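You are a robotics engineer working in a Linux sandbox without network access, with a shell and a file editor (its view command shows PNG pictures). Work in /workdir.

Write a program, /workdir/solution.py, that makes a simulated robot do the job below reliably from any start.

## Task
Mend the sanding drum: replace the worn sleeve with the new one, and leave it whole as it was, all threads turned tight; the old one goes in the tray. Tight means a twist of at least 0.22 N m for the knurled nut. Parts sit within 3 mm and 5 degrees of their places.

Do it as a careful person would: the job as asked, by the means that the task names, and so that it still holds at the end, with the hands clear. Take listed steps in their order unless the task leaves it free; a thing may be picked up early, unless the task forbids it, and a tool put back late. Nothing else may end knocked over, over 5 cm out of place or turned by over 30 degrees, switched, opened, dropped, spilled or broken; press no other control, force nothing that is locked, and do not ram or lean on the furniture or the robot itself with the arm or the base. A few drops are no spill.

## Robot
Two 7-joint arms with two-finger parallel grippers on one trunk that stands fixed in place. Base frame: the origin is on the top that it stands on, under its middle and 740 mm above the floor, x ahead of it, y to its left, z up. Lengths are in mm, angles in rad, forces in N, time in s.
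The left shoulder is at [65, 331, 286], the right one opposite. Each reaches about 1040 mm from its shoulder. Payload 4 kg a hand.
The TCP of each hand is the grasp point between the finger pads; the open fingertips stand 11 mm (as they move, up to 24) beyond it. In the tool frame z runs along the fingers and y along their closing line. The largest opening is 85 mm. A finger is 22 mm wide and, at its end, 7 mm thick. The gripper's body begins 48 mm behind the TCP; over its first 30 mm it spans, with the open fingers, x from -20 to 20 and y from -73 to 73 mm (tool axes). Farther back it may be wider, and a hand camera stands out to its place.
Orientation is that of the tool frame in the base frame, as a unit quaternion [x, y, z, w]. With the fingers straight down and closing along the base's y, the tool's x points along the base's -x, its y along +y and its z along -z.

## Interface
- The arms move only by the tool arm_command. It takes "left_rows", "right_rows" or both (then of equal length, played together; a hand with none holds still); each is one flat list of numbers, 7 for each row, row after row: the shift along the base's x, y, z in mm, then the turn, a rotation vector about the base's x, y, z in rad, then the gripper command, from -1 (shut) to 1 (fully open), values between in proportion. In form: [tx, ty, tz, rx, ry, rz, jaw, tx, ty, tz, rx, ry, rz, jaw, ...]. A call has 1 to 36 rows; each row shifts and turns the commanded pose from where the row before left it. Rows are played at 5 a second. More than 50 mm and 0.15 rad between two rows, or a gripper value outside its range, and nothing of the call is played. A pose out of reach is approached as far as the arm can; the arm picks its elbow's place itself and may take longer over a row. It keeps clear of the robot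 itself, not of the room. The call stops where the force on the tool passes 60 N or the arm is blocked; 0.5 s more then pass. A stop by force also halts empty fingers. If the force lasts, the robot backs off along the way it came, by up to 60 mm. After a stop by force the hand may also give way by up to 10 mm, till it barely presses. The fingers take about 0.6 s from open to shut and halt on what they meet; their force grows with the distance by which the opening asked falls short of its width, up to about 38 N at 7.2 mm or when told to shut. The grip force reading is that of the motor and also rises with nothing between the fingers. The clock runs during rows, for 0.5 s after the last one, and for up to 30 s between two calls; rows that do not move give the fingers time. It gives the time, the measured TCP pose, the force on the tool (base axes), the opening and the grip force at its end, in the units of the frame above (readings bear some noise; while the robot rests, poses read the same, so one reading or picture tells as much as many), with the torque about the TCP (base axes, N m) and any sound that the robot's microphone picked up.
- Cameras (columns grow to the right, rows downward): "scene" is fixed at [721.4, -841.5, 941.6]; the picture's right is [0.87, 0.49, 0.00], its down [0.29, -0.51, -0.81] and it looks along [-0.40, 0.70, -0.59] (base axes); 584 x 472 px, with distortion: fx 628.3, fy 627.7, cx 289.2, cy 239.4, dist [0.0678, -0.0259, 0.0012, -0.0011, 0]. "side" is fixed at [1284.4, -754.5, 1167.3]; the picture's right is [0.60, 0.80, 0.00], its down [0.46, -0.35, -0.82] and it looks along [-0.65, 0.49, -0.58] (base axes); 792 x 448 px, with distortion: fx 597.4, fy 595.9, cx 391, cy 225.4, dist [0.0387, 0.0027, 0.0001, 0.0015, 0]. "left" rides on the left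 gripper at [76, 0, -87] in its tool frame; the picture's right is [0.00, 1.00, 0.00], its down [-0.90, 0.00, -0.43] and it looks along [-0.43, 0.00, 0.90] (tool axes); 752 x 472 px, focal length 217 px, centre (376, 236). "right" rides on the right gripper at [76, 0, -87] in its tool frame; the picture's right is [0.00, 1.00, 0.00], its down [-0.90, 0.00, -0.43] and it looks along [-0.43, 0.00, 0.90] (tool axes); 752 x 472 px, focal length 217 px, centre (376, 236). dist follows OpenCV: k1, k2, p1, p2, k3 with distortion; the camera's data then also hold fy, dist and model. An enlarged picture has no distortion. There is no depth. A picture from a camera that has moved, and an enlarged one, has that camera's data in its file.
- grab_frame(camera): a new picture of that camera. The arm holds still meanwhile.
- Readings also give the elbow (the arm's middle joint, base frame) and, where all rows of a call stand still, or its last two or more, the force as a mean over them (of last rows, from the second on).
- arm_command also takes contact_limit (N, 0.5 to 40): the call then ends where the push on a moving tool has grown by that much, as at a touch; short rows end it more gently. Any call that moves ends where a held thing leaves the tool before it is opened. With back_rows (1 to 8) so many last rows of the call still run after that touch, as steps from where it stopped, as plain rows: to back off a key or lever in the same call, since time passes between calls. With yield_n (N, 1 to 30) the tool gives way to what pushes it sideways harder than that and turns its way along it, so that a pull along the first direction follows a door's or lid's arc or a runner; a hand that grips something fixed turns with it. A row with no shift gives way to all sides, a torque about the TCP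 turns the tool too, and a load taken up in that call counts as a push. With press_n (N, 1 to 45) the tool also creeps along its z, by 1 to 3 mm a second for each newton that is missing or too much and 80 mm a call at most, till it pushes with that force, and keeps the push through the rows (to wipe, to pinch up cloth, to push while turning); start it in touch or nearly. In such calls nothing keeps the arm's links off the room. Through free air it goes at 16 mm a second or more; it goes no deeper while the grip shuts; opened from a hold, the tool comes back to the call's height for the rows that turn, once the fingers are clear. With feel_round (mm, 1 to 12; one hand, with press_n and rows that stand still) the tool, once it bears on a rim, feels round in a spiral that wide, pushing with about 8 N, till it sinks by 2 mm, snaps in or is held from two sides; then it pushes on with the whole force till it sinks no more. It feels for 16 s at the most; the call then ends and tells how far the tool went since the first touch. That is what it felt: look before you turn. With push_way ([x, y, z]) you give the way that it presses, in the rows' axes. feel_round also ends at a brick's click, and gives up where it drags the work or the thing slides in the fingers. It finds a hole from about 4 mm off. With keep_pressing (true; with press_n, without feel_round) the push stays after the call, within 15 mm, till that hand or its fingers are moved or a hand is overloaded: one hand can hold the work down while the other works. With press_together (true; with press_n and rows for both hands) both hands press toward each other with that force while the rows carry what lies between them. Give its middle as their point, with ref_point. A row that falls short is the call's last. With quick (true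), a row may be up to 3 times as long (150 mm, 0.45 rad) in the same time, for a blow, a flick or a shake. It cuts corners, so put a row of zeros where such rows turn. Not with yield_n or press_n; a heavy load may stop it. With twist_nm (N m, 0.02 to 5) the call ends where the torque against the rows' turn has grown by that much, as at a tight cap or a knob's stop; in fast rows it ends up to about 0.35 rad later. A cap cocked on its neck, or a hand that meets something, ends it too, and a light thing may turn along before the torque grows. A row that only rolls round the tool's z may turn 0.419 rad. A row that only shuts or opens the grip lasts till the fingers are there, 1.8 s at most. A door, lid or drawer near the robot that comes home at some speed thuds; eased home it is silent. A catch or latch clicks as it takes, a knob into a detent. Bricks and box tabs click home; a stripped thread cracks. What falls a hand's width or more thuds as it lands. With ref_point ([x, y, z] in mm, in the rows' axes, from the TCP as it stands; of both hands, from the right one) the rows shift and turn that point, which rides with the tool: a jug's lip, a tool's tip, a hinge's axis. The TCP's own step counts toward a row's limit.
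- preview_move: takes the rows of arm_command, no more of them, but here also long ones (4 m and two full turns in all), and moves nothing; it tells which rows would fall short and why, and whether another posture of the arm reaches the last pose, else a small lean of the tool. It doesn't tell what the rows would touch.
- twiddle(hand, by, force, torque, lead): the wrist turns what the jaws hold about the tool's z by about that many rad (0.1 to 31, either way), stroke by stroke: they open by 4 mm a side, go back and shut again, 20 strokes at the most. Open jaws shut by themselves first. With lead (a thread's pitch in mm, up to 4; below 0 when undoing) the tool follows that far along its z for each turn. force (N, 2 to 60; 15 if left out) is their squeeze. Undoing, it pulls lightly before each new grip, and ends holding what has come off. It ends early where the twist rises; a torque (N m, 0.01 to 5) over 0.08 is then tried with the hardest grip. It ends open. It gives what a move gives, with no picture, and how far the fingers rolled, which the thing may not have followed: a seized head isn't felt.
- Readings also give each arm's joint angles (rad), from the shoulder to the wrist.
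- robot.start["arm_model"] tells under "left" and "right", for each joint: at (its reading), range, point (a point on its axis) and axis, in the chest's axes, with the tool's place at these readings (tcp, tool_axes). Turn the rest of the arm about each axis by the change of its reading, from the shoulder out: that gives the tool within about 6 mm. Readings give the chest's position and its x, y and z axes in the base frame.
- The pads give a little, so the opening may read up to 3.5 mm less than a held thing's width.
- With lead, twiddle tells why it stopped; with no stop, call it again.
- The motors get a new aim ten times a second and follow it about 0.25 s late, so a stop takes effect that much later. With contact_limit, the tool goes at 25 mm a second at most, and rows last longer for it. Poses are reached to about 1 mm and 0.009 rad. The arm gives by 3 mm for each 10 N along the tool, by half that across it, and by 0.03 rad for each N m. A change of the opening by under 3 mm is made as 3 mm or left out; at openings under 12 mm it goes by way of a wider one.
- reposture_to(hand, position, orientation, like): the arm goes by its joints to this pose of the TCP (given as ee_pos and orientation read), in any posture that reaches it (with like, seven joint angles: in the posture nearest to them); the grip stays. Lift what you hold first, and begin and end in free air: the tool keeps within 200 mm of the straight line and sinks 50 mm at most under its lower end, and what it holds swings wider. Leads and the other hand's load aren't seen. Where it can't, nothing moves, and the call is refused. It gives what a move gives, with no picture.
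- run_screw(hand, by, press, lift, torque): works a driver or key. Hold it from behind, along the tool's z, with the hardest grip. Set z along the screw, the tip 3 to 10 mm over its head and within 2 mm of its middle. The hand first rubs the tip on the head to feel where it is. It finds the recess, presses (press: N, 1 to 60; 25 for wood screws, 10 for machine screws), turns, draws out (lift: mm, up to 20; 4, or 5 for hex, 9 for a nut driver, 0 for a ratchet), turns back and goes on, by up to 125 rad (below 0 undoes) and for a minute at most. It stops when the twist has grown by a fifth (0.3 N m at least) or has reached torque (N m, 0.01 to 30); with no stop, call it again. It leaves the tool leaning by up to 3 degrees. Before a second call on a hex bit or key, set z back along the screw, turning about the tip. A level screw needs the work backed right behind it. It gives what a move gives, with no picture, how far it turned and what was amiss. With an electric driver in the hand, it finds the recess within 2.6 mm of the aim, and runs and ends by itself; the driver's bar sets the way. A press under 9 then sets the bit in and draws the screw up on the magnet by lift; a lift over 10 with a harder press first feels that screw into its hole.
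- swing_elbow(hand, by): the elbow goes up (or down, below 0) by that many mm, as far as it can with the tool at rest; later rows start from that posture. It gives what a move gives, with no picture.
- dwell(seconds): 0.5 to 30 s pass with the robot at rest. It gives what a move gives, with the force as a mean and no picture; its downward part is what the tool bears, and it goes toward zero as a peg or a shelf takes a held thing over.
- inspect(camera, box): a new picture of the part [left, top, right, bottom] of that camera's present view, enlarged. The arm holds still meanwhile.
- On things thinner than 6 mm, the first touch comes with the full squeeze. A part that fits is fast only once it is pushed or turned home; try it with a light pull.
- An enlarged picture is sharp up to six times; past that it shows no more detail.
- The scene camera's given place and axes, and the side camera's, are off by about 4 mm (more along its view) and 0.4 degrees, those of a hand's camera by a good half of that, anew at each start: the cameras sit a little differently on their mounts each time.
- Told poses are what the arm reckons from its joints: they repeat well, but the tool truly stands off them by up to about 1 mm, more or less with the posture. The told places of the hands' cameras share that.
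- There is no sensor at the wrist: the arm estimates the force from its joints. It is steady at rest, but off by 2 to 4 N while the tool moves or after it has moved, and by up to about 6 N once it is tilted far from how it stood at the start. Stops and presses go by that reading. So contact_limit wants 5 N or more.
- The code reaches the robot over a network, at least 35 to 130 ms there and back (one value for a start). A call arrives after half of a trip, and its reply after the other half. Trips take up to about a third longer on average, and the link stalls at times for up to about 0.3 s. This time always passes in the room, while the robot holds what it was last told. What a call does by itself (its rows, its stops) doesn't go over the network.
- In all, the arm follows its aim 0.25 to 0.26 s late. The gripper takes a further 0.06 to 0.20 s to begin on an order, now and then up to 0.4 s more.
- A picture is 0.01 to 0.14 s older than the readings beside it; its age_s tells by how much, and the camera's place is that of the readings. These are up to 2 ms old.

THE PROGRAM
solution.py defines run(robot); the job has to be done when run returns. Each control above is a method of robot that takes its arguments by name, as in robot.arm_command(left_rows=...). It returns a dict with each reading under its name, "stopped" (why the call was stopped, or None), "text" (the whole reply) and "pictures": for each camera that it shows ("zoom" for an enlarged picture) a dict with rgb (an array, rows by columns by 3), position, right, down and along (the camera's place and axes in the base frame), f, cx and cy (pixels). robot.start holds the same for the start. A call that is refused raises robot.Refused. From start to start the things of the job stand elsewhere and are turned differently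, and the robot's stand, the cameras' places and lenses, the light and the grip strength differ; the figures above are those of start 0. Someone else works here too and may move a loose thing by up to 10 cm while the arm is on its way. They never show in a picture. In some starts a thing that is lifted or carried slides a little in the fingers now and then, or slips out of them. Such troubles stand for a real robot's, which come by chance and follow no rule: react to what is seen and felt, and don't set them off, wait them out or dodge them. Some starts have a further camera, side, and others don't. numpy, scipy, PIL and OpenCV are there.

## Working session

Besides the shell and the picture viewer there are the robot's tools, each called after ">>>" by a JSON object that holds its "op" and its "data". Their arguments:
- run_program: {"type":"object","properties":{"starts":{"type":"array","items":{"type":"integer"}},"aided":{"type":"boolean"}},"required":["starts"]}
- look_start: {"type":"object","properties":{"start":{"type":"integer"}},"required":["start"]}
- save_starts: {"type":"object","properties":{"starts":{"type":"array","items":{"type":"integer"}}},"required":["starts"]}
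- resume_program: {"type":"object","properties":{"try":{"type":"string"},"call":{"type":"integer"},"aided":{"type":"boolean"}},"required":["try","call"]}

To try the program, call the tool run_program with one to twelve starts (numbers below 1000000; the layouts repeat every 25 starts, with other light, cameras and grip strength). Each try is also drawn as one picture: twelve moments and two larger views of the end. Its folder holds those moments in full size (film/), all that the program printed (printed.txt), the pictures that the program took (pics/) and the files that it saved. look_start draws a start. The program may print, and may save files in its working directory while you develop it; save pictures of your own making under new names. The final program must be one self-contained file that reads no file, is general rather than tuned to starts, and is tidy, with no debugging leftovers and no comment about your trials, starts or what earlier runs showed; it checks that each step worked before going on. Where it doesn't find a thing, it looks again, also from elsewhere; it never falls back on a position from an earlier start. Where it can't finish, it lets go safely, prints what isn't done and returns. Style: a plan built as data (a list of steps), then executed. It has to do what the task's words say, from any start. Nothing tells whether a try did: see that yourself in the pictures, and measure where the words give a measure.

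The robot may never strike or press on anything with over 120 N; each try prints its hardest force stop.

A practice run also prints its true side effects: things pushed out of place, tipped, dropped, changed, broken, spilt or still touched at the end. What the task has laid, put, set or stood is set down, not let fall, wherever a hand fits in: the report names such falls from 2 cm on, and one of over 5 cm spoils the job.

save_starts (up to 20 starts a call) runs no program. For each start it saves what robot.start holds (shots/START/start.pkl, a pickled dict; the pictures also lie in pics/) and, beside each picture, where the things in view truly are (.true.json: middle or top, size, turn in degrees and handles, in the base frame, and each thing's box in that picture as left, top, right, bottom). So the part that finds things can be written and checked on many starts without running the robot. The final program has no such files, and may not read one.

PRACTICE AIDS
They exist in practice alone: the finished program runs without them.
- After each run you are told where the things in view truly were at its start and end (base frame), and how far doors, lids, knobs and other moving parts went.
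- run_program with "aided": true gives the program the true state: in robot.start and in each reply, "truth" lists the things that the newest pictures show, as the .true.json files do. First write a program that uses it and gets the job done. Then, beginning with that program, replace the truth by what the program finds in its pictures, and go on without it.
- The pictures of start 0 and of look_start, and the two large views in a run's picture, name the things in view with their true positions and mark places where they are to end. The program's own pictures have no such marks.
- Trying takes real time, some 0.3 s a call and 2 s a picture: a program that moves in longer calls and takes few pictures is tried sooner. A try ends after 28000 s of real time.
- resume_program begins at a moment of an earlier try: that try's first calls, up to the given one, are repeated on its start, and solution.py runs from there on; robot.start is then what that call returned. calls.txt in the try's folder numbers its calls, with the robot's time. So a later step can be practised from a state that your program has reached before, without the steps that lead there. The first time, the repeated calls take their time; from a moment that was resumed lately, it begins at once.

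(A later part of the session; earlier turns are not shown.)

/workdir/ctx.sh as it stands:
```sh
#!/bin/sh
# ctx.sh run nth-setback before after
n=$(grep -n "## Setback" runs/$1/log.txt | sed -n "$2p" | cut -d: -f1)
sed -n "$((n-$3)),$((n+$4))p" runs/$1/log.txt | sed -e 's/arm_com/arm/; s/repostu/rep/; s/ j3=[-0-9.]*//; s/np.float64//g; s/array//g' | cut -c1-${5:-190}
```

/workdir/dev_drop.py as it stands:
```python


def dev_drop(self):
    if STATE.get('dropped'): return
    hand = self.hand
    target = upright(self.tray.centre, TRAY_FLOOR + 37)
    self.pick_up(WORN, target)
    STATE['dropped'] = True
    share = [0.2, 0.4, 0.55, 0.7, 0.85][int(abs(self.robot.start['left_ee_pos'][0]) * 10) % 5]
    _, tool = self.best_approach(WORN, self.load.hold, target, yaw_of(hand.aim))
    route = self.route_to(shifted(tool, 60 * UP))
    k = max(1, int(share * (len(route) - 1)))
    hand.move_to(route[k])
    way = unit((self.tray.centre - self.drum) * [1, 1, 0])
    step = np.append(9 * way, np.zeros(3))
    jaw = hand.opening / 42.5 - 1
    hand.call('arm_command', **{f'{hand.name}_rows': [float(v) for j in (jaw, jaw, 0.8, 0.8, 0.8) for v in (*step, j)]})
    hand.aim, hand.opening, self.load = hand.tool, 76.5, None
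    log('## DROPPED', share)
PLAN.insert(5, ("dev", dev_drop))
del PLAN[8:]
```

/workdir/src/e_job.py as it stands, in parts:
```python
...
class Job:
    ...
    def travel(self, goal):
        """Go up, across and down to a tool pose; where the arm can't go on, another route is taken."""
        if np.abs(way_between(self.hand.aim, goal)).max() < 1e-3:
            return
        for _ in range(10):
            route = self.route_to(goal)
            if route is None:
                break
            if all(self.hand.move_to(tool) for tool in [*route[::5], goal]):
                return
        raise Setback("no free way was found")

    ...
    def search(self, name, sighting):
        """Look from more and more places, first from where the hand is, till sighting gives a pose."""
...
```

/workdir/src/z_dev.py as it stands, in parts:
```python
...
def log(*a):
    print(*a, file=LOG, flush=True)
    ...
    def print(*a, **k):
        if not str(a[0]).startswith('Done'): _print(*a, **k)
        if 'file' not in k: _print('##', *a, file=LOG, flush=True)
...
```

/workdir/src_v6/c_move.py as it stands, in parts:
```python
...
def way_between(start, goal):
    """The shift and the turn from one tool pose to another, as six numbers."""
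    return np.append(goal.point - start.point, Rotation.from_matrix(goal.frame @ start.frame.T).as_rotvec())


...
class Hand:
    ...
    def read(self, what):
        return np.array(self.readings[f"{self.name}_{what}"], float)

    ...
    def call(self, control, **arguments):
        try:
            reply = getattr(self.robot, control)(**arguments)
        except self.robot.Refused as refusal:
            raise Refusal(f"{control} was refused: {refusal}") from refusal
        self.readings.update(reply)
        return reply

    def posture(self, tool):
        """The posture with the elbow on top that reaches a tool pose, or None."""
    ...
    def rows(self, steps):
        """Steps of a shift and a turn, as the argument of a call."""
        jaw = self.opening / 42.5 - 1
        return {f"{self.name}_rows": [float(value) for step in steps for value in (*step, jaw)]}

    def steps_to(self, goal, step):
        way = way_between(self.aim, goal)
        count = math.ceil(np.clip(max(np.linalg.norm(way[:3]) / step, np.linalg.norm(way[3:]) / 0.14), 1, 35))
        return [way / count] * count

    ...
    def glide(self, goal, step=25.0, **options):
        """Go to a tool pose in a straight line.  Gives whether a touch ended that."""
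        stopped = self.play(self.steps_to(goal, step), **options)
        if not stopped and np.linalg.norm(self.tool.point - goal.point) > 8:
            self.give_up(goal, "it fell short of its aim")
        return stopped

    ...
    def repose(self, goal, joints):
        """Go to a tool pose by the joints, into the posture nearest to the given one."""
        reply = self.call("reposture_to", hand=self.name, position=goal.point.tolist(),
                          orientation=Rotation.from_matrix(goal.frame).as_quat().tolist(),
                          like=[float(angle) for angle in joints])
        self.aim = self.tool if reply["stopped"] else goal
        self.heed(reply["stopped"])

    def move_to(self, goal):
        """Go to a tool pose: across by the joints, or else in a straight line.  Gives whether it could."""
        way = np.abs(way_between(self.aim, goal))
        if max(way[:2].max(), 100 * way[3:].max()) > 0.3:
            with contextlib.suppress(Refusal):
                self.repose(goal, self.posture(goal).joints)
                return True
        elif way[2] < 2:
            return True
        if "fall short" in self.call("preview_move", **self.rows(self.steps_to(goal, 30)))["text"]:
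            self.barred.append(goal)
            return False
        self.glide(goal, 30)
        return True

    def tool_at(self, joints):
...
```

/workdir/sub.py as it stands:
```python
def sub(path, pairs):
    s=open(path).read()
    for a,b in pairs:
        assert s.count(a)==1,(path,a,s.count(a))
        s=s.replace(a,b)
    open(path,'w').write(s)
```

```bash
cd /workdir && ./ctx.sh 045_start106 1 16 12 200; for d in $(cat /tmp/normal.txt) runs/043* runs/044* runs/045*; do n=$(grep -n "left the tool" $d/log.txt | grep -v "##\|!" | cut -d: -f1); for k in $n; do echo "$d $(sed -n "$((k-6)),$((k))p" $d/log.txt | grep "t=" | tail -2 | awk '{printf "%s | ", $0}' | sed 's/ yaw[^|]*w=\([0-9.]*\)[^|]*|/ w=\1 |/g' | tr -s ' ')"; done; done | cut -c1-170
```

```text
  62 t=137.4 arm r p=[ 99.6 130.9 181.4] yaw=57 tilt=0.2 w=36.0 g=33.0 F=[-1.3, 3.0, -0.6] Tz=0.06  
  63 t=140.0 arm r p=[ 99.6 129.9 182.3] yaw=-57 tilt=0.3 w=50.0 g=0.0 F=[-2.0, 3.1, -1.0] Tz=0.09  
  64 inspect right [('knurled nut', [100.0, 130.0, 164.0], 0, 1.0)]
        fit nut: [ 99.98 129.85 163.46] d=[ 0.01 -0.01  0.09] tilt=[-0. -0.] share=0.92
  65 t=143.3 arm r p=[100.  130.6 182.7] yaw=57 tilt=0.2 w=36.0 g=32.6 F=[0.0, 2.2, 1.7] Tz=0.04  
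  66 t=144.7 arm r p=[100.3 130.7 188.6] yaw=57 tilt=0.2 w=36.0 g=32.3 F=[0.8, 2.3, -3.6] Tz=0.06 {'contact_limit': 7} 
  > lift nut
  67 inspect right [('knurled nut', [100.0, 129.0, 170.0], 1, 116.0)]
        fit nut: [ 99.89 128.38 168.55] d=[-0.35 -2.28 -2.55] tilt=[2.17 2.34] share=0.96
        fit nut's bore: [100.03 128.63 169.04] d=[0.15 0.25 0.49] tilt=[1.23 1.41] share=1.00
  68 t=145.8 arm r p=[100.3 129.2 206.3] yaw=57 tilt=0.2 w=36.0 g=32.7 F=[-1.4, 0.3, -4.1] Tz=-0.04  
  < lift (([ 0. , -0. , 17.5]), ([-0., -0.]), 'bias', ([-1.82,  0.  ,  2.07,  0.03,  0.  ,  0.  ])) cpu 0.1
## Done: undo the nut.
  > free_place nut
  < free_place [160.   20.    8.5] cpu 0.3
  69 t=148.7 rep r p=[152.9  37.5 205.2] yaw=73 tilt=0.8 w=0.0 g=19.4 F=[-0.9, -0.1, 0.1] Tz=0.04  ['heard: thud', 'stopped (right hand): the held thing left the tool; the commanded pose is now the me
## Setback while trying to set the nut aside: the right hand lost its load.
  > recover
  70 t=149.7 arm r p=[152.8  37.6 205.1] yaw=73 tilt=0.8 w=14.0 g=0.0 F=[-1.0, -0.2, 0.0] Tz=0.04  
  > whereabouts nut
  71 t=151.3 rep r p=[152.9  38.2 300.1] yaw=73 tilt=0.1 w=14.0 g=0.0 F=[-1.4, 0.9, -2.9] Tz=-0.04  ['heard: thud']
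  72 grab_frame right [('knurled nut', [441.0, -233.0, -731.0], 180, -175.0)]
  73 t=155.4 rep r p=[152.8  37.7 299.4] yaw=136 tilt=0.2 w=14.0 g=0.1 F=[1.1, 0.9, -1.1] Tz=0.17  
  74 grab_frame right 
        spot yellow in 2: [  87.06 -142.88   20.  ] [0.01 1.   0.  ] score=0.75
        spot brass in 2: [175.29 311.68   8.5 ] [0. 0. 1.] score=0.00
        spot brass in 2: [178.35 310.93  18.  ] [0.29 0.96 0.  ] score=0.00
        spot brass in 2: None None score=0.00
        spot brass in 2: None None score=0.00
runs/022_start11  65 t=140.5 arm_com r p=[150.2 178.3 205.6] w=36.0 | 66 t=142.5 repostu r p=[181.9 107.6 202.8] w=0.0 | 
runs/022_start3  103 t=200.4 repostu l p=[ 179.6 -220.1 205.1] w=58.1 | 104 t=202.2 arm_com l p=[ 179.8 -219.7 82.7] w=0.0 | 
runs/022_start34  66 t=146.7 arm_com r p=[149.1 179.8 205.2] w=36.0 | 67 t=150.7 repostu r p=[ 49.1 151. 202.6] w=0.0 | 
runs/022_start35  168 t=283.3 arm_com l p=[200.2 -38.9 235.7] w=35.5 | 169 t=284.7 repostu l p=[ 127.4 -110.4 237.3] w=0.0 | 
runs/027_start41  86 t=173.0 arm_com r p=[180.1 60.2 67.5] w=58.0 | 87 t=174.6 arm_com r p=[179.9 60.4 45.5] w=39.1 | 
runs/027_start43  84 t=177.7 arm_com r p=[151.7 80.6 201.9] w=57.9 | 85 t=180.7 repostu r p=[172.4 11.6 204.3] w=2.9 | 
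runs/027_start44  fit ring: [178.58 59.93 6.35] d=[-0.56 -0.25 0.46] tilt=[-0.02 0.39] share=0.96 | 154 t=278.1 arm_com r p=[179.3 60.3 68.5] w=0.3 | 
runs/027_start45  120 t=221.4 arm_com l p=[ 192.4 -305.5 111.8] w=51.1 | 121 t=223.1 arm_com l p=[ 192.2 -305.1 245. ] w=48.4 | 
runs/037_start73  fit nut's bore: [ 99.97 130.48 171.04] d=[0.2 0.27 0.62] tilt=[1.12 1.63] share=0.97 | 67 t=145.3 arm_com r p=[ 99.8 130.5 205.2] w=0.0 | 
runs/037_start76  67 t=143.5 arm_com r p=[150. 179.6 205.5] w=35.6 | 68 t=145.7 repostu r p=[ 67.3 139.8 202.4] w=0.0 | 
runs/037_start81  85 t=173.1 arm_com r p=[100.3 130.5 202.5] w=58.0 | 86 t=175.4 repostu r p=[-19.5 160.8 203.1] w=0.0 | 
runs/037_start81  171 t=275.6 arm_com r p=[159.4 19.8 71. ] w=33.2 | 173 t=276.3 arm_com r p=[159.2 19.6 77.4] w=0.0 | 
runs/037_start81  fit nut's bore: [162.31 34. 8.2 ] d=[ 0.01 -0.08 0.3 ] tilt=[ 0.31 -0.42] share=1.00 | 228 t=353.6 arm_com r p=[162.6 32.6 70.1] w=0.0 | 
runs/037_start81  246 t=373.0 arm_com r p=[163.5 32. 71.3] w=36.0 | 248 t=374.3 arm_com r p=[163.4 32.4 158.1] w=0.0 | 
runs/038_start84  129 t=228.7 arm_com r p=[203. 335.8 200.5] w=50.9 | 130 t=230.1 repostu r p=[195.2 312.5 211.4] w=47.5 | 
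runs/038_start87  68 t=145.5 arm_com r p=[150.3 79.5 205.5] w=35.7 | 69 t=147.1 repostu r p=[162.9 128.8 206.4] w=0.0 | 
runs/038_start87  fit nut's bore: [129.3 239.49 8.58] d=[0.07 0.03 0.2 ] tilt=[ 0.18 -0.18] share=1.00 | 164 t=286.8 arm_com r p=[131.1 240. 71.4] w=0.0 | 
runs/038_start88  73 t=161.7 arm_com r p=[180. 219.9 205.3] w=34.7 | 75 t=163.4 arm_com r p=[179.9 220. 71. ] w=0.0 | 
runs/038_start90  67 t=148.5 repostu r p=[159.8 19.8 204.3] w=35.5 | 69 t=149.8 arm_com r p=[160. 20.1 131.4] w=0.0 | 
runs/038_start90  145 t=253.0 arm_com r p=[-40.5 180.9 68.2] w=57.6 | 147 t=254.8 arm_com r p=[-41. 180.7 188.7] w=0.0 | 
runs/038_start91  66 t=144.3 arm_com r p=[149.7 178.7 205.7] w=34.8 | 67 t=148.0 repostu r p=[ 63.8 156. 200.7] w=0.0 | 
runs/038_start92  69 t=149.8 arm_com r p=[149.5 130.1 205.6] w=34.9 | 70 t=152.8 repostu r p=[199.8 260.4 205.5] w=0.0 | 
runs/039_start100  164 t=275.9 arm_com r p=[ 39.6 159.2 71.5] w=35.4 | 166 t=277.4 arm_com r p=[ 39.8 158.8 171.1] w=0.0 | 
runs/040_start108  89 t=181.8 arm_com r p=[179.8 -40.7 68.5] w=58.0 | 90 t=183.5 arm_com r p=[179.7 -40.1 46.5] w=6.8 | 
runs/040_start111  67 t=144.0 arm_com r p=[149.3 179. 206.1] w=35.5 | 68 t=146.0 repostu r p=[168.9 103.7 203.4] w=0.0 | 
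runs/040_start113  138 t=266.6 arm_com r p=[ 93.8 89.9 275.4] w=51.2 | 139 t=270.0 repostu r p=[ 64. 97.6 274.2] w=48.0 | 
runs/042_start111  67 t=145.1 arm_com r p=[149. 179.2 192.2] w=34.8 | 68 t=146.1 arm_com r p=[148.9 179.7 223.4] w=0.0 | 
runs/044_start106  fit ring: [ 99.76 129.4 138.66] d=[-0.86 -0.84 -0.19] tilt=[-0.72 -0.53] share=0.98 | 87 t=176.9 arm_com r p=[100.1 128.2 203.2] w=14.0 | 
runs/045_start106  68 t=145.8 arm_com r p=[100.3 129.2 206.3] w=36.0 | 69 t=148.7 repostu r p=[152.9 37.5 205.2] w=0.0 | grep: runs/023_start10/log.txt: No such file or directory
grep: runs/028_start40/log.txt: No such file or directory
grep: runs/029_start39/log.txt: No such file or directory
grep: runs/030_start40/log.txt: No such file or directory
grep: runs/031_start40/log.txt: No such file or directory
grep: runs/032_start39/log.txt: No such file or directory
grep: runs/033_start49/log.txt: No such file or directory
grep: runs/035_start53/log.txt: No such file or directory
```

```bash
cd /workdir && cat > t23.py <<'E'
import re,glob,numpy as np,math
for d in sorted(glob.glob('runs/0[2345]*_*')):
    try: L=open(d+'/log.txt').read().replace('array','').replace('np.float64','').split('\n')
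    except: continue
    part=None;prev=None
    for i,l in enumerate(L):
        m=re.match(r'\s+> lift (.*)',l)
        if m: part=m.group(1); t0=prev and prev[0]; p0=prev and prev[1]
        m=re.match(r'\s*\d+ t=([\d.]+) \S+ . p=\[(.*?)\]',l)
        if not m: continue
        cur=(float(m.group(1)),np.array(m.group(2).split(),float))
        if 'left the tool' in l and part in('nut','ring'):
            nm={'nut':'knurled nut','ring':'guide ring'}[part]
            e=None
            for l2 in L[i:i+60]:
                m2=re.search(r"\('%s', \[(.*?)\], (\w+)"%nm,l2)
                if m2: e=np.array(m2.group(1).split(','),float); tilt=m2.group(2); break
            v=cur[1]-prev[1]
            if e is None: print(d[5:],part,cur[1],'unseen')
            else:
                r=e-cur[1]
                ang=math.degrees(math.atan2(np.cross(v,r)[2],v[:2]@r[:2])) if np.hypot(*v[:2])>10 else None
                print(f"{d[5:]:14s}{part:5s} z={cur[1][2]:.0f} moved {np.hypot(*v[:2]):4.0f} dz {v[2]:4.0f}  rest {np.hypot(*r[:2]):4.0f} from hand, z={e[2]:.0f} tilt {tilt} ang {ang and round(ang)}")
        prev=cur
E
python t23.py
```

```text
021_start10   nut   z=234 moved    0 dz   45  rest    2 from hand, z=167 tilt 23 ang None
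021_start11   nut   z=247 moved   17 dz    3  rest 2165 from hand, z=-722 tilt 90 ang -74
021_start11 ring [221.1 321.7  67.3] unseen
022_start11   nut   z=203 moved   77 dz   -3  rest  826 from hand, z=-722 tilt 90 ang 105
022_start3    ring  z=83 moved    0 dz -122  rest    9 from hand, z=6 tilt 0 ang None
022_start34   nut   z=203 moved  104 dz   -3  rest    3 from hand, z=9 tilt 0 ang -34
022_start35   nut   z=237 moved  102 dz    2  rest   47 from hand, z=9 tilt 180 ang 105
025_start13   nut   z=44 moved    0 dz   18  rest   25 from hand, z=9 tilt 0 ang None
025_start2    ring  z=232 moved    1 dz  163  rest    5 from hand, z=6 tilt 180 ang None
025_start3    ring  z=68 moved    1 dz -133  rest    1 from hand, z=6 tilt 0 ang None
026_start2    nut   z=205 moved   11 dz    0  rest  609 from hand, z=-722 tilt 90 ang -46
026_start3    nut   z=71 moved    0 dz   45  rest    2 from hand, z=9 tilt 0 ang None
026_start6    nut   z=205 moved  118 dz   -0  rest   51 from hand, z=9 tilt 180 ang 11
027_start41   ring  z=46 moved    0 dz  -22  rest    1 from hand, z=6 tilt 0 ang None
027_start43   ring  z=204 moved   72 dz    2  rest   29 from hand, z=6 tilt 180 ang -1
027_start44   ring  z=68 moved    0 dz   45  rest    1 from hand, z=6 tilt 0 ang None
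034_start51   ring  z=68 moved    1 dz   45  rest    9 from hand, z=6 tilt 0 ang None
034_start55   nut   z=71 moved    1 dz   45  rest   16 from hand, z=9 tilt 0 ang None
036_start54   nut   z=70 moved    0 dz   44  rest   16 from hand, z=9 tilt 0 ang None
036_start62   ring  z=68 moved    0 dz   45  rest    4 from hand, z=6 tilt 0 ang None
036_start71   nut   z=201 moved   41 dz   -4  rest  107 from hand, z=9 tilt 0 ang -24
036_start71   ring  z=196 moved    1 dz  127  rest    4 from hand, z=6 tilt 0 ang None
036_start71   ring  z=204 moved  124 dz    2  rest    8 from hand, z=161 tilt 69 ang -21
037_start73   nut   z=205 moved    1 dz   16  rest    1 from hand, z=164 tilt 0 ang None
037_start76   nut   z=202 moved   92 dz   -3  rest  163 from hand, z=9 tilt 0 ang 130
037_start81   ring  z=203 moved  124 dz    1  rest   16 from hand, z=6 tilt 0 ang -9
037_start81   nut   z=77 moved    0 dz    6  rest   51 from hand, z=18 tilt 90 ang None
037_start81   nut   z=70 moved    1 dz   44  rest    2 from hand, z=9 tilt 0 ang None
037_start81   nut   z=158 moved    0 dz   87  rest  179 from hand, z=9 tilt 180 ang None
038_start87   nut   z=206 moved   51 dz    1  rest  116 from hand, z=9 tilt 0 ang 31
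038_start87   nut   z=71 moved    1 dz   44  rest    2 from hand, z=9 tilt 0 ang None
038_start88   nut   z=71 moved    0 dz -134  rest    0 from hand, z=9 tilt 0 ang None
038_start90   nut   z=131 moved    0 dz  -73  rest    2 from hand, z=9 tilt 0 ang None
038_start90   ring  z=189 moved    1 dz  120  rest   81 from hand, z=6 tilt 0 ang None
038_start91   nut   z=201 moved   89 dz   -5  rest  207 from hand, z=9 tilt 180 ang -78
038_start92   nut   z=206 moved  140 dz   -0  rest    1 from hand, z=9 tilt 0 ang 3
039_start100  nut   z=171 moved    0 dz  100  rest    1 from hand, z=9 tilt 0 ang None
040_start108  ring  z=46 moved    1 dz  -22  rest    2 from hand, z=6 tilt 0 ang None
040_start111  nut   z=203 moved   78 dz   -3  rest  153 from hand, z=9 tilt 180 ang -2
042_start111  nut   z=223 moved    1 dz   31  rest    1 from hand, z=164 tilt 0 ang None
044_start106  ring  z=203 moved    2 dz   47  rest   93 from hand, z=29 tilt 74 ang None
045_start106  nut   z=205 moved  106 dz   -1  rest  395 from hand, z=-731 tilt 180 ang 17
```

View /workdir/runs/045_start106/bench.png

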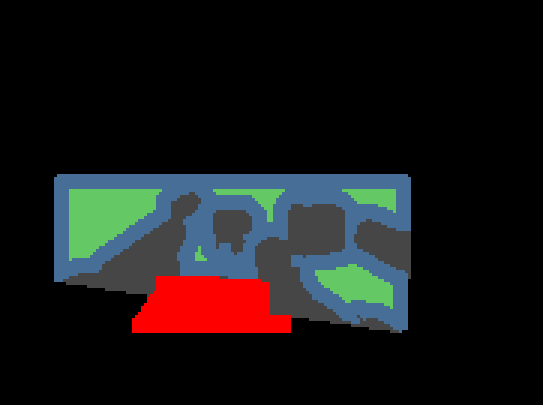

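```bash
cd /workdir && python - <<'E'
from sub import sub
sub('src/c_move.py',[
('''    def move_to(self, goal):
        """Go to a tool pose: across by the joints, or else in a straight line.  Gives whether it could."""
        way = np.abs(way_between(self.aim, goal))
        if max(way[:2].max(), 100 * way[3:].max()) > 0.3:
            with contextlib.suppress(Refusal):
                self.repose(goal, self.posture(goal).joints)
                return True
        elif way[2] < 2:
            return True
        if "fall short" in self.call("preview_move", **self.rows(self.steps_to(goal, 30)))["text"]:
            self.barred.append(goal)
            return False
        self.glide(goal, 30)
        return True
''','''    def by_joints(self, goal):
        with contextlib.suppress(Refusal):
            self.repose(goal, self.posture(goal).joints)
            return True
        return False

    def by_line(self, goal):
        if "fall short" in self.call("preview_move", **self.rows(self.steps_to(goal, 30)))["text"]:
            return False
        self.glide(goal, 30)
        return True

    def move_to(self, goal, loaded):
        """Go to a tool pose.  Gives whether it could.

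        A load is best carried in a straight line; a move by the joints keeps the elbow on top.
        """
        way = np.abs(way_between(self.aim, goal))
        if max(way[:2].max(), 100 * way[3:].max()) > 0.3:
            means = (self.by_line, self.by_joints) if loaded else (self.by_joints, self.by_line)
            moved = any(move(goal) for move in means)
        else:
            moved = way[2] < 2 or self.by_line(goal)
        if not moved:
            self.barred.append(goal)
        return moved
'''),
])
sub('src/e_job.py',[
('all(self.hand.move_to(tool) for tool in','all(self.hand.move_to(tool, self.load is not None) for tool in'),
])
sub('dev_drop.py',[('hand.move_to(route[k])','hand.move_to(route[k], True)')])
E
./build.sh
```

```text
1713 solution.py
```

>>> {"op": "run_program", "data": {"starts": [106,111,91,124,125,126,127,128,129,130,131,132], "aided": true}}

```text
start 106: the program ran to its end; ended at 462 s after 271 calls; force stops 0; side effects: none; picture: runs/046_start106/film.png
truly, at the start (base frame, mm): new sleeve middle [167.0, 271.0, 37.0], turned -147.0 degrees; guide ring middle [100.0, 130.0, 139.0], turned 90.0 degrees; knurled nut middle [100.0, 130.0, 153.0], turned 90.0 degrees; worn sleeve middle [100.0, 130.0, 95.0], turned 90.0 degrees; tray top [90.0, -140.0, 4.0], turned 90.0 degrees
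truly, at the end (base frame, mm): new sleeve middle [99.0, 129.0, 95.0], turned -146.0 degrees; guide ring middle [100.0, 130.0, 139.0], turned 97.0 degrees; knurled nut middle [100.0, 130.0, 153.0], turned 149.0 degrees; worn sleeve middle [90.0, -138.0, 41.0], turned 135.0 degrees; tray top [90.0, -140.0, 4.0], turned 90.0 degrees; tray middle [90.0, -140.0, 20.0], turned 90.0 degrees
Setback while trying to put the ring back: the right hand lost its load.

start 111: the program ran to its end; ended at 428 s after 246 calls; force stops 0; side effects: none; picture: runs/046_start111/film.png
truly, at the start (base frame, mm): new sleeve middle [-2.0, 199.0, 37.0], turned -100.0 degrees; guide ring middle [150.0, 180.0, 139.0], turned 90.0 degrees; knurled nut middle [150.0, 180.0, 153.0], turned 90.0 degrees; worn sleeve middle [150.0, 180.0, 95.0], turned 90.0 degrees; tray top [140.0, -90.0, 4.0], turned 90.0 degrees
truly, at the end (base frame, mm): new sleeve middle [150.0, 180.0, 95.0], turned -40.0 degrees; guide ring middle [150.0, 180.0, 139.0], turned 75.0 degrees; knurled nut middle [150.0, 180.0, 153.0], turned 151.0 degrees; worn sleeve middle [140.0, -89.0, 41.0], turned 120.0 degrees; tray top [140.0, -90.0, 4.0], turned 90.0 degrees; tray middle [140.0, -90.0, 20.0], turned 90.0 degrees

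start 91: the program ran to its end; ended at 472 s after 279 calls; force stops 0; side effects: none; picture: runs/046_start91/film.png
truly, at the start (base frame, mm): new sleeve middle [241.0, 430.0, 37.0], turned -146.0 degrees; guide ring middle [150.0, 180.0, 139.0], turned 90.0 degrees; knurled nut middle [150.0, 180.0, 153.0], turned 90.0 degrees; worn sleeve middle [150.0, 180.0, 95.0], turned 90.0 degrees; tray top [140.0, -90.0, 4.0], turned 90.0 degrees
truly, at the end (base frame, mm): new sleeve middle [150.0, 180.0, 95.0], turned -71.0 degrees; guide ring middle [150.0, 180.0, 139.0], turned 76.0 degrees; knurled nut middle [150.0, 180.0, 153.0], turned 24.0 degrees; worn sleeve middle [138.0, -88.0, 41.0], turned 120.0 degrees; tray top [140.0, -90.0, 4.0], turned 90.0 degrees; tray middle [140.0, -90.0, 20.0], turned 90.0 degrees
Setback while trying to put the ring back: the right hand lost its load.

start 124: the program ran to its end; ended at 527 s after 330 calls; force stops 0; side effects: drum guide on the floor; picture: runs/046_start124/film.png
truly, at the start (base frame, mm): new sleeve middle [172.0, 251.0, 37.0], turned 82.0 degrees; guide ring middle [100.0, 130.0, 139.0], turned 90.0 degrees; knurled nut middle [100.0, 130.0, 153.0], turned 90.0 degrees; worn sleeve middle [100.0, 130.0, 95.0], turned 90.0 degrees; tray top [90.0, -140.0, 4.0], turned 90.0 degrees
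truly, at the end (base frame, mm): rubber core middle [100.0, 130.0, 96.0], turned 90.0 degrees; new sleeve middle [99.0, 130.0, 95.0], turned 81.0 degrees; guide ring middle [963.0, 219.0, -734.0], turned -41.0 degrees; knurled nut middle [-39.0, 180.0, 9.0], turned 74.0 degrees; worn sleeve middle [87.0, -134.0, 41.0], turned 135.0 degrees; tray top [90.0, -140.0, 4.0], turned 90.0 degrees
Setback while trying to put the ring back: the ring is not in the fingers.
Setback while trying to put the ring back: the ring is not where it was expected.
Setback while trying to put the ring back: the ring was not found.
Setback while trying to put the ring back: the ring was not found.
Setback while trying to put the ring back: the ring was not found.
Setback while trying to put the ring back: the ring was not found.
Setback while trying to put the ring back: the ring was not found.
Setback while trying to put the ring back: the ring was not found.
Not done: put the ring back; put the nut back; tighten the nut; check the tray and clear the hand away.

start 125: the program ran to its end; ended at 456 s after 262 calls; force stops 0; side effects: none; picture: runs/046_start125/film.png
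truly, at the start (base frame, mm): new sleeve middle [172.0, 237.0, 37.0], turned 87.0 degrees; guide ring middle [150.0, 80.0, 139.0], turned 90.0 degrees; knurled nut middle [150.0, 80.0, 153.0], turned 90.0 degrees; worn sleeve middle [150.0, 80.0, 95.0], turned 90.0 degrees; tray top [140.0, -190.0, 4.0], turned 90.0 degrees; tray middle [140.0, -190.0, 20.0], turned 90.0 degrees
truly, at the end (base frame, mm): new sleeve middle [150.0, 80.0, 95.0], turned 72.0 degrees; guide ring middle [150.0, 80.0, 139.0], turned 84.0 degrees; knurled nut middle [150.0, 80.0, 153.0], turned 25.0 degrees; worn sleeve middle [143.0, -193.0, 41.0], turned 120.0 degrees; tray top [140.0, -190.0, 4.0], turned 90.0 degrees; tray middle [140.0, -190.0, 20.0], turned 90.0 degrees

start 126: the program ran to its end; ended at 505 s after 301 calls; force stops 0; side effects: none; picture: runs/046_start126/film.png
truly, at the start (base frame, mm): new sleeve middle [225.0, 420.0, 37.0], turned -23.0 degrees; guide ring middle [150.0, 180.0, 139.0], turned 90.0 degrees; knurled nut middle [150.0, 180.0, 153.0], turned 90.0 degrees; worn sleeve middle [150.0, 180.0, 95.0], turned 90.0 degrees; tray top [140.0, -90.0, 4.0], turned 90.0 degrees
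truly, at the end (base frame, mm): new sleeve middle [150.0, 180.0, 95.0], turned 36.0 degrees; guide ring middle [150.0, 180.0, 139.0], turned -29.0 degrees; knurled nut middle [150.0, 180.0, 153.0], turned 18.0 degrees; worn sleeve middle [139.0, -87.0, 41.0], turned 60.0 degrees; tray top [140.0, -90.0, 4.0], turned 90.0 degrees; tray middle [140.0, -90.0, 20.0], turned 90.0 degrees
Setback while trying to put the ring back: the ring is not in the fingers.

start 127: the program ran to its end; ended at 420 s after 240 calls; force stops 0; side effects: none; picture: runs/046_start127/film.png
truly, at the start (base frame, mm): new sleeve middle [236.0, 287.0, 37.0], turned -65.0 degrees; guide ring middle [150.0, 180.0, 139.0], turned 90.0 degrees; knurled nut middle [150.0, 180.0, 153.0], turned 90.0 degrees; worn sleeve middle [150.0, 180.0, 95.0], turned 90.0 degrees; tray top [140.0, -90.0, 4.0], turned 90.0 degrees
truly, at the end (base frame, mm): new sleeve middle [150.0, 180.0, 95.0], turned -64.0 degrees; guide ring middle [150.0, 180.0, 139.0], turned 85.0 degrees; knurled nut middle [150.0, 180.0, 153.0], turned 15.0 degrees; worn sleeve middle [142.0, -88.0, 41.0], turned 120.0 degrees; tray top [140.0, -90.0, 4.0], turned 90.0 degrees; tray middle [140.0, -90.0, 20.0], turned 90.0 degrees

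start 128: the program ran to its end; ended at 494 s after 275 calls; force stops 0; side effects: none; picture: runs/046_start128/film.png
truly, at the start (base frame, mm): new sleeve middle [194.0, -428.0, 37.0], turned -174.0 degrees; guide ring middle [100.0, -130.0, 139.0], turned -90.0 degrees; knurled nut middle [100.0, -130.0, 153.0], turned -90.0 degrees; worn sleeve middle [100.0, -130.0, 95.0], turned -90.0 degrees; tray top [110.0, 140.0, 4.0], turned -90.0 degrees; leaflet middle [350.0, -245.0, 133.0], turned -87.0 degrees
truly, at the end (base frame, mm): new sleeve middle [100.0, -130.0, 95.0], turned 111.0 degrees; guide ring middle [100.0, -130.0, 139.0], turned -102.0 degrees; knurled nut middle [100.0, -130.0, 153.0], turned -5.0 degrees; worn sleeve middle [108.0, 137.0, 41.0], turned -125.0 degrees; tray top [110.0, 140.0, 4.0], turned -90.0 degrees; tray middle [110.0, 140.0, 20.0], turned -90.0 degrees; leaflet middle [350.0, -245.0, 133.0], turned -87.0 degrees

start 129: the program ran to its end; ended at 636 s after 382 calls; force stops 0; side effects: none; picture: runs/046_start129/film.png
truly, at the start (base frame, mm): new sleeve middle [227.0, 336.0, 37.0], turned -130.0 degrees; guide ring middle [150.0, 180.0, 139.0], turned 90.0 degrees; knurled nut middle [150.0, 180.0, 153.0], turned 90.0 degrees; worn sleeve middle [150.0, 180.0, 95.0], turned 90.0 degrees; tray top [140.0, -90.0, 4.0], turned 90.0 degrees
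truly, at the end (base frame, mm): new sleeve middle [149.0, 181.0, 95.0], turned -34.0 degrees; guide ring middle [150.0, 180.0, 139.0], turned -80.0 degrees; knurled nut middle [150.0, 180.0, 153.0], turned 31.0 degrees; worn sleeve middle [138.0, -84.0, 41.0], turned 60.0 degrees; tray top [140.0, -90.0, 4.0], turned 90.0 degrees; tray middle [140.0, -90.0, 20.0], turned 90.0 degrees
Setback while trying to fit the new sleeve: the new sleeve is not where it was expected.
Setback while trying to fit the new sleeve: the new sleeve had fallen over, and has been stood up again.
Setback while trying to put the ring back: the ring is not where it was expected.
Setback while trying to put the ring back: the right hand lost its load.
Setback while trying to put the nut back: the right hand lost its load.

start 130: the program ran to its end; ended at 556 s after 316 calls; force stops 0; side effects: none; picture: runs/046_start130/film.png
truly, at the start (base frame, mm): new sleeve middle [17.0, 201.0, 37.0], turned 167.0 degrees; guide ring middle [100.0, 130.0, 139.0], turned 90.0 degrees; knurled nut middle [100.0, 130.0, 153.0], turned 90.0 degrees; worn sleeve middle [100.0, 130.0, 95.0], turned 90.0 degrees; tray top [90.0, -140.0, 4.0], turned 90.0 degrees
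truly, at the end (base frame, mm): new sleeve middle [100.0, 130.0, 95.0], turned -43.0 degrees; guide ring middle [100.0, 130.0, 139.0], turned 85.0 degrees; knurled nut middle [100.0, 130.0, 153.0], turned 145.0 degrees; worn sleeve middle [88.0, -140.0, 41.0], turned 131.0 degrees; tray top [90.0, -140.0, 4.0], turned 90.0 degrees; tray middle [90.0, -140.0, 20.0], turned 90.0 degrees
Setback while trying to undo the nut: the right hand lost its load.
Setback while trying to undo the nut: the nut is not in the fingers.
Setback while trying to put the nut back: the nut had fallen over, and has been stood up again.

start 131: the program ran to its end; ended at 467 s after 263 calls; force stops 0; side effects: none; picture: runs/046_start131/film.png
truly, at the start (base frame, mm): new sleeve middle [167.0, 271.0, 37.0], turned -147.0 degrees; guide ring middle [100.0, 130.0, 139.0], turned 90.0 degrees; knurled nut middle [100.0, 130.0, 153.0], turned 90.0 degrees; worn sleeve middle [100.0, 130.0, 95.0], turned 90.0 degrees; tray top [90.0, -140.0, 4.0], turned 90.0 degrees
truly, at the end (base frame, mm): new sleeve middle [100.0, 130.0, 95.0], turned -146.0 degrees; guide ring middle [100.0, 130.0, 139.0], turned 149.0 degrees; knurled nut middle [100.0, 130.0, 153.0], turned 155.0 degrees; worn sleeve middle [88.0, -135.0, 41.0], turned 135.0 degrees; tray top [90.0, -140.0, 4.0], turned 90.0 degrees; tray middle [90.0, -140.0, 20.0], turned 90.0 degrees

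start 132: the program ran to its end; ended at 435 s after 266 calls; force stops 0; side effects: none; picture: runs/046_start132/film.png
truly, at the start (base frame, mm): new sleeve middle [174.0, 213.0, 37.0], turned 0.0 degrees; guide ring middle [100.0, 80.0, 139.0], turned 90.0 degrees; knurled nut middle [100.0, 80.0, 153.0], turned 90.0 degrees; worn sleeve middle [100.0, 80.0, 95.0], turned 90.0 degrees; tray top [90.0, -190.0, 4.0], turned 90.0 degrees
truly, at the end (base frame, mm): new sleeve middle [100.0, 79.0, 95.0], turned 20.0 degrees; guide ring middle [100.0, 80.0, 139.0], turned 82.0 degrees; knurled nut middle [100.0, 80.0, 153.0], turned -162.0 degrees; worn sleeve middle [94.0, -188.0, 41.0], turned 139.0 degrees; tray top [90.0, -190.0, 4.0], turned 90.0 degrees; tray middle [90.0, -190.0, 20.0], turned 90.0 degrees
```

```bash
cd /workdir && for r in 106 91 124 126; do echo == $r; ./ctx.sh 046_start$r 1 13 8 170; done
```

```text
== 106
  < plan_grip ((0.0), (-7.968676662464029)) cpu 0.1
 148 t=248.3 rep r p=[-21.  198.9 204.9] yaw=-8 tilt=0.0 w=74.2 g=0.0 F=[1.1, 0.4, 0.6] Tz=0.04  
 149 grab_frame right 
 150 t=250.0 arm r p=[-20.6 199.5  67.6] yaw=-8 tilt=0.1 w=74.2 g=0.0 F=[1.2, -0.1, -0.3] Tz=-0.02  
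 151 inspect right 
        fit ring: [-20.67 198.81   5.79] d=[-0.06 -0.21  0.04] tilt=[-0. -0.] share=1.00
 152 t=250.9 arm r p=[-20.5 199.1  67.7] yaw=-8 tilt=0.1 w=74.2 g=0.0 F=[1.3, 0.1, -0.5] Tz=-0.01  
 153 t=253.3 arm r p=[-20.5 198.8  22.1] yaw=-8 tilt=0.1 w=74.2 g=0.1 F=[-0.9, 0.7, 1.2] Tz=0.08 {'contact_limit': 9} 
 154 t=255.0 arm r p=[-20.5 198.8  22.2] yaw=-8 tilt=0.1 w=57.2 g=32.6 F=[-0.8, 0.6, 1.3] Tz=0.06  
  > lift ring
 155 inspect right [('guide ring', [-21.0, 198.0, 6.0], 0, '')]
        fit ring: [-21.03 197.93   5.71] d=[-0.36 -0.89 -0.08] tilt=[-0.61 -0.04] share=0.95
 156 t=256.6 arm r p=[-20.9 198.5  67.4] yaw=-8 tilt=0.2 w=36.7 g=2.6 F=[0.5, 1.1, -0.8] Tz=-0.06  ['stopped in row 4 (right hand): the held thing left the tool; the comm
## Setback while trying to put the ring back: the right hand lost its load.
  > recover
 157 t=257.8 arm r p=[-20.9 198.5  67.4] yaw=-8 tilt=0.2 w=51.1 g=0.1 F=[0.4, 1.9, -0.5] Tz=-0.04  
 158 t=260.4 arm r p=[-21.  198.5 206. ] yaw=-8 tilt=0.3 w=51.1 g=0.1 F=[-0.7, 0.2, -0.2] Tz=0.04  
  > whereabouts ring
 160 t=261.8 arm r p=[-21.2 198.4 300.9] yaw=-8 tilt=0.3 w=51.1 g=0.1 F=[1.0, 0.7, -2.7] Tz=0.05  
 161 grab_frame right [('guide ring', [-21.0, 197.0, 6.0], 0, '')]
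 163 t=262.8 arm r p=[-21.1 198.6 330.6] yaw=-8 tilt=0.3 w=51.1 g=0.0 F=[-3.5, 2.9, -0.7] Tz=0.08  
 164 t=266.7 rep r p=[-20.6 198.1 329.9] yaw=55 tilt=0.2 w=51.1 g=0.1 F=[-2.0, 1.9, -1.9] Tz=0.18  
== 91
 145 grab_frame right 
 146 t=249.1 arm r p=[178.3  57.7  67.4] yaw=-66 tilt=0.0 w=74.4 g=0.0 F=[-0.2, 0.4, -0.8] Tz=0.12  
 147 inspect right 
        fit ring: [178.7  59.1   5.9] d=[0.21 0.62 0.04] tilt=[-0.  0.] share=1.00
 148 t=250.0 arm r p=[178.9  59.   68.4] yaw=-67 tilt=0.2 w=74.4 g=0.1 F=[0.1, 0.1, -0.4] Tz=0.02  
 149 t=252.3 arm r p=[178.8  59.2  23. ] yaw=-67 tilt=0.0 w=74.4 g=0.0 F=[0.0, 0.9, -0.5] Tz=-0.03 {'contact_limit': 9} 
 150 t=254.0 arm r p=[178.8  59.2  23.1] yaw=-67 tilt=0.1 w=57.2 g=31.8 F=[-0.1, 1.0, -0.4] Tz=-0.04  
  > lift ring
 151 inspect right [('guide ring', [178.0, 59.0, 6.0], 0, '')]
        fit ring: [177.63  58.45   5.65] d=[-1.21 -0.7  -0.25] tilt=[ 0.13 -0.43] share=0.95
 152 t=255.5 arm r p=[178.7  58.9  67.5] yaw=-67 tilt=0.2 w=57.2 g=32.6 F=[0.3, 1.0, -1.3] Tz=0.02  
  < lift (([ 0.03,  0.  , 17.2 ]), ([ 0.1, -0. ]), 'bias', ([ 0.17,  0.  ,  0.25,  0.01, -0.  ,  0.  ])) cpu 0.0
 154 t=257.3 arm r p=[178.7  59.2 195.6] yaw=-67 tilt=0.1 w=0.0 g=26.3 F=[0.3, 1.7, -0.3] Tz=-0.13  ['stopped in row 5 (right hand): the held thing left the tool; the com
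## Setback while trying to put the ring back: the right hand lost its load.
  > recover
 155 t=258.2 arm r p=[178.9  59.2 195.5] yaw=-67 tilt=0.1 w=14.0 g=0.0 F=[0.2, 1.5, -0.1] Tz=-0.07  
 156 t=259.0 arm r p=[178.9  59.3 205.4] yaw=-67 tilt=0.0 w=14.0 g=0.0 F=[-0.1, -0.6, -0.3] Tz=-0.07  
  > whereabouts ring
 158 t=260.5 arm r p=[178.3  58.7 300.5] yaw=-67 tilt=0.0 w=14.0 g=0.0 F=[-0.8, 2.3, 0.1] Tz=-0.01  
 159 grab_frame right [('guide ring', [171.0, 57.0, 6.0], 0, '')]
 160 t=264.5 rep r p=[178.6  59.  299.3] yaw=-4 tilt=0.3 w=14.0 g=0.1 F=[-0.1, 1.6, -1.1] Tz=-0.07  
 161 grab_frame right 
== 124
  > whereabouts ring
  < whereabouts (([159.85,  19.32,   5.84]), ([-0.,  0.,  1.])) cpu 0.0
  > plan_grip ring
  < plan_grip ((0.0), (-48.57669056552119)) cpu 0.1
 145 t=238.7 rep r p=[159.6  19.4 204.8] yaw=-49 tilt=0.2 w=74.3 g=0.0 F=[-0.4, 0.6, 0.6] Tz=-0.02  
 146 grab_frame right 
 147 t=240.3 arm r p=[160.1  19.9  67.5] yaw=-49 tilt=0.2 w=74.3 g=0.0 F=[1.6, -0.5, 0.2] Tz=0.03  
 148 inspect right [('guide ring', [115.0, 16.0, 6.0], 0, '')]
        fit ring: [139.42  17.7    5.76] d=[-20.43  -1.62  -0.09] tilt=[-0.  0.] share=1.00
 149 t=241.2 arm r p=[139.9  17.4  68. ] yaw=-48 tilt=0.2 w=74.3 g=0.0 F=[0.6, 0.3, 0.7] Tz=-0.05  
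 150 t=243.7 arm r p=[139.5  17.5  22.6] yaw=-48 tilt=0.2 w=74.3 g=0.0 F=[0.7, 0.7, 0.7] Tz=0.05 {'contact_limit': 9} 
 151 t=245.1 arm r p=[140.   18.5  24. ] yaw=-49 tilt=0.3 w=0.0 g=26.6 F=[1.2, 0.9, 1.8] Tz=-0.02  
  > lift ring
## Setback while trying to put the ring back: the ring is not in the fingers.
  > recover
 152 t=246.4 arm r p=[139.8  18.2  24.4] yaw=-49 tilt=0.0 w=14.0 g=0.0 F=[1.1, 0.2, 2.8] Tz=0.0  
 153 t=249.6 arm r p=[139.3  17.3 205.5] yaw=-49 tilt=0.0 w=14.0 g=0.1 F=[0.9, -0.6, -1.6] Tz=-0.01  
  > whereabouts ring
 155 t=251.2 arm r p=[139.7  17.9 301. ] yaw=-49 tilt=0.0 w=14.0 g=0.0 F=[0.2, -0.8, -0.5] Tz=-0.05  
 156 grab_frame right [('guide ring', [76.0, 13.0, 6.0], 0, '')]
 157 t=255.2 rep r p=[139.1  17.7 299.8] yaw=14 tilt=0.3 w=14.0 g=0.0 F=[-1.1, 0.3, -0.1] Tz=0.02  
 158 grab_frame right 
== 126
  > whereabouts ring
  < whereabouts (([180.61,  60.78,   5.84]), ([-0.,  0.,  1.])) cpu 0.0
  > plan_grip ring
  < plan_grip ((0.0), (-69.00716481499396)) cpu 0.1
 145 t=243.9 rep r p=[180.4  60.4 205.2] yaw=-69 tilt=0.2 w=74.4 g=0.0 F=[0.5, -1.3, 1.8] Tz=-0.03  
 146 grab_frame right 
 147 t=245.6 arm r p=[180.5  60.5  67.6] yaw=-69 tilt=0.1 w=74.4 g=0.0 F=[-0.4, -1.5, 2.2] Tz=0.08  
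 148 inspect right [('guide ring', [156.0, 58.0, 6.0], 0, '')]
        fit ring: [162.51  58.73   5.74] d=[-18.11  -2.05  -0.09] tilt=[-0.  0.] share=0.96
 149 t=246.5 arm r p=[162.8  58.2  67.9] yaw=-69 tilt=0.2 w=74.4 g=0.0 F=[0.2, -0.8, 1.9] Tz=0.03  
 150 t=249.1 arm r p=[162.6  58.8  26. ] yaw=-69 tilt=0.5 w=75.6 g=2.5 F=[0.6, -2.5, 8.8] Tz=0.31 {'contact_limit': 9} 
 151 t=254.6 arm r p=[161.9  59.9  27. ] yaw=-69 tilt=0.2 w=20.4 g=18.7 F=[0.0, -1.4, 11.9] Tz=0.17  
  > lift ring
## Setback while trying to put the ring back: the ring is not in the fingers.
  > recover
 152 t=256.3 arm r p=[161.5  60.8  29.6] yaw=-69 tilt=0.4 w=37.2 g=1.3 F=[0.3, -1.0, 7.3] Tz=0.1  
 153 t=259.4 arm r p=[162.5  58.6 205.6] yaw=-69 tilt=0.3 w=34.4 g=0.2 F=[0.9, -0.1, 1.4] Tz=-0.08  
  > whereabouts ring
 155 t=261.1 arm r p=[161.9  58.7 300.2] yaw=-69 tilt=0.3 w=34.4 g=0.1 F=[0.8, -1.5, 0.4] Tz=-0.05  
 156 grab_frame right [('guide ring', [122.0, 60.0, 6.0], 0, '')]
 157 t=265.1 rep r p=[162.4  58.7 299.8] yaw=-6 tilt=0.0 w=34.4 g=0.1 F=[0.9, -1.5, 1.2] Tz=0.1  
 158 grab_frame right 
```

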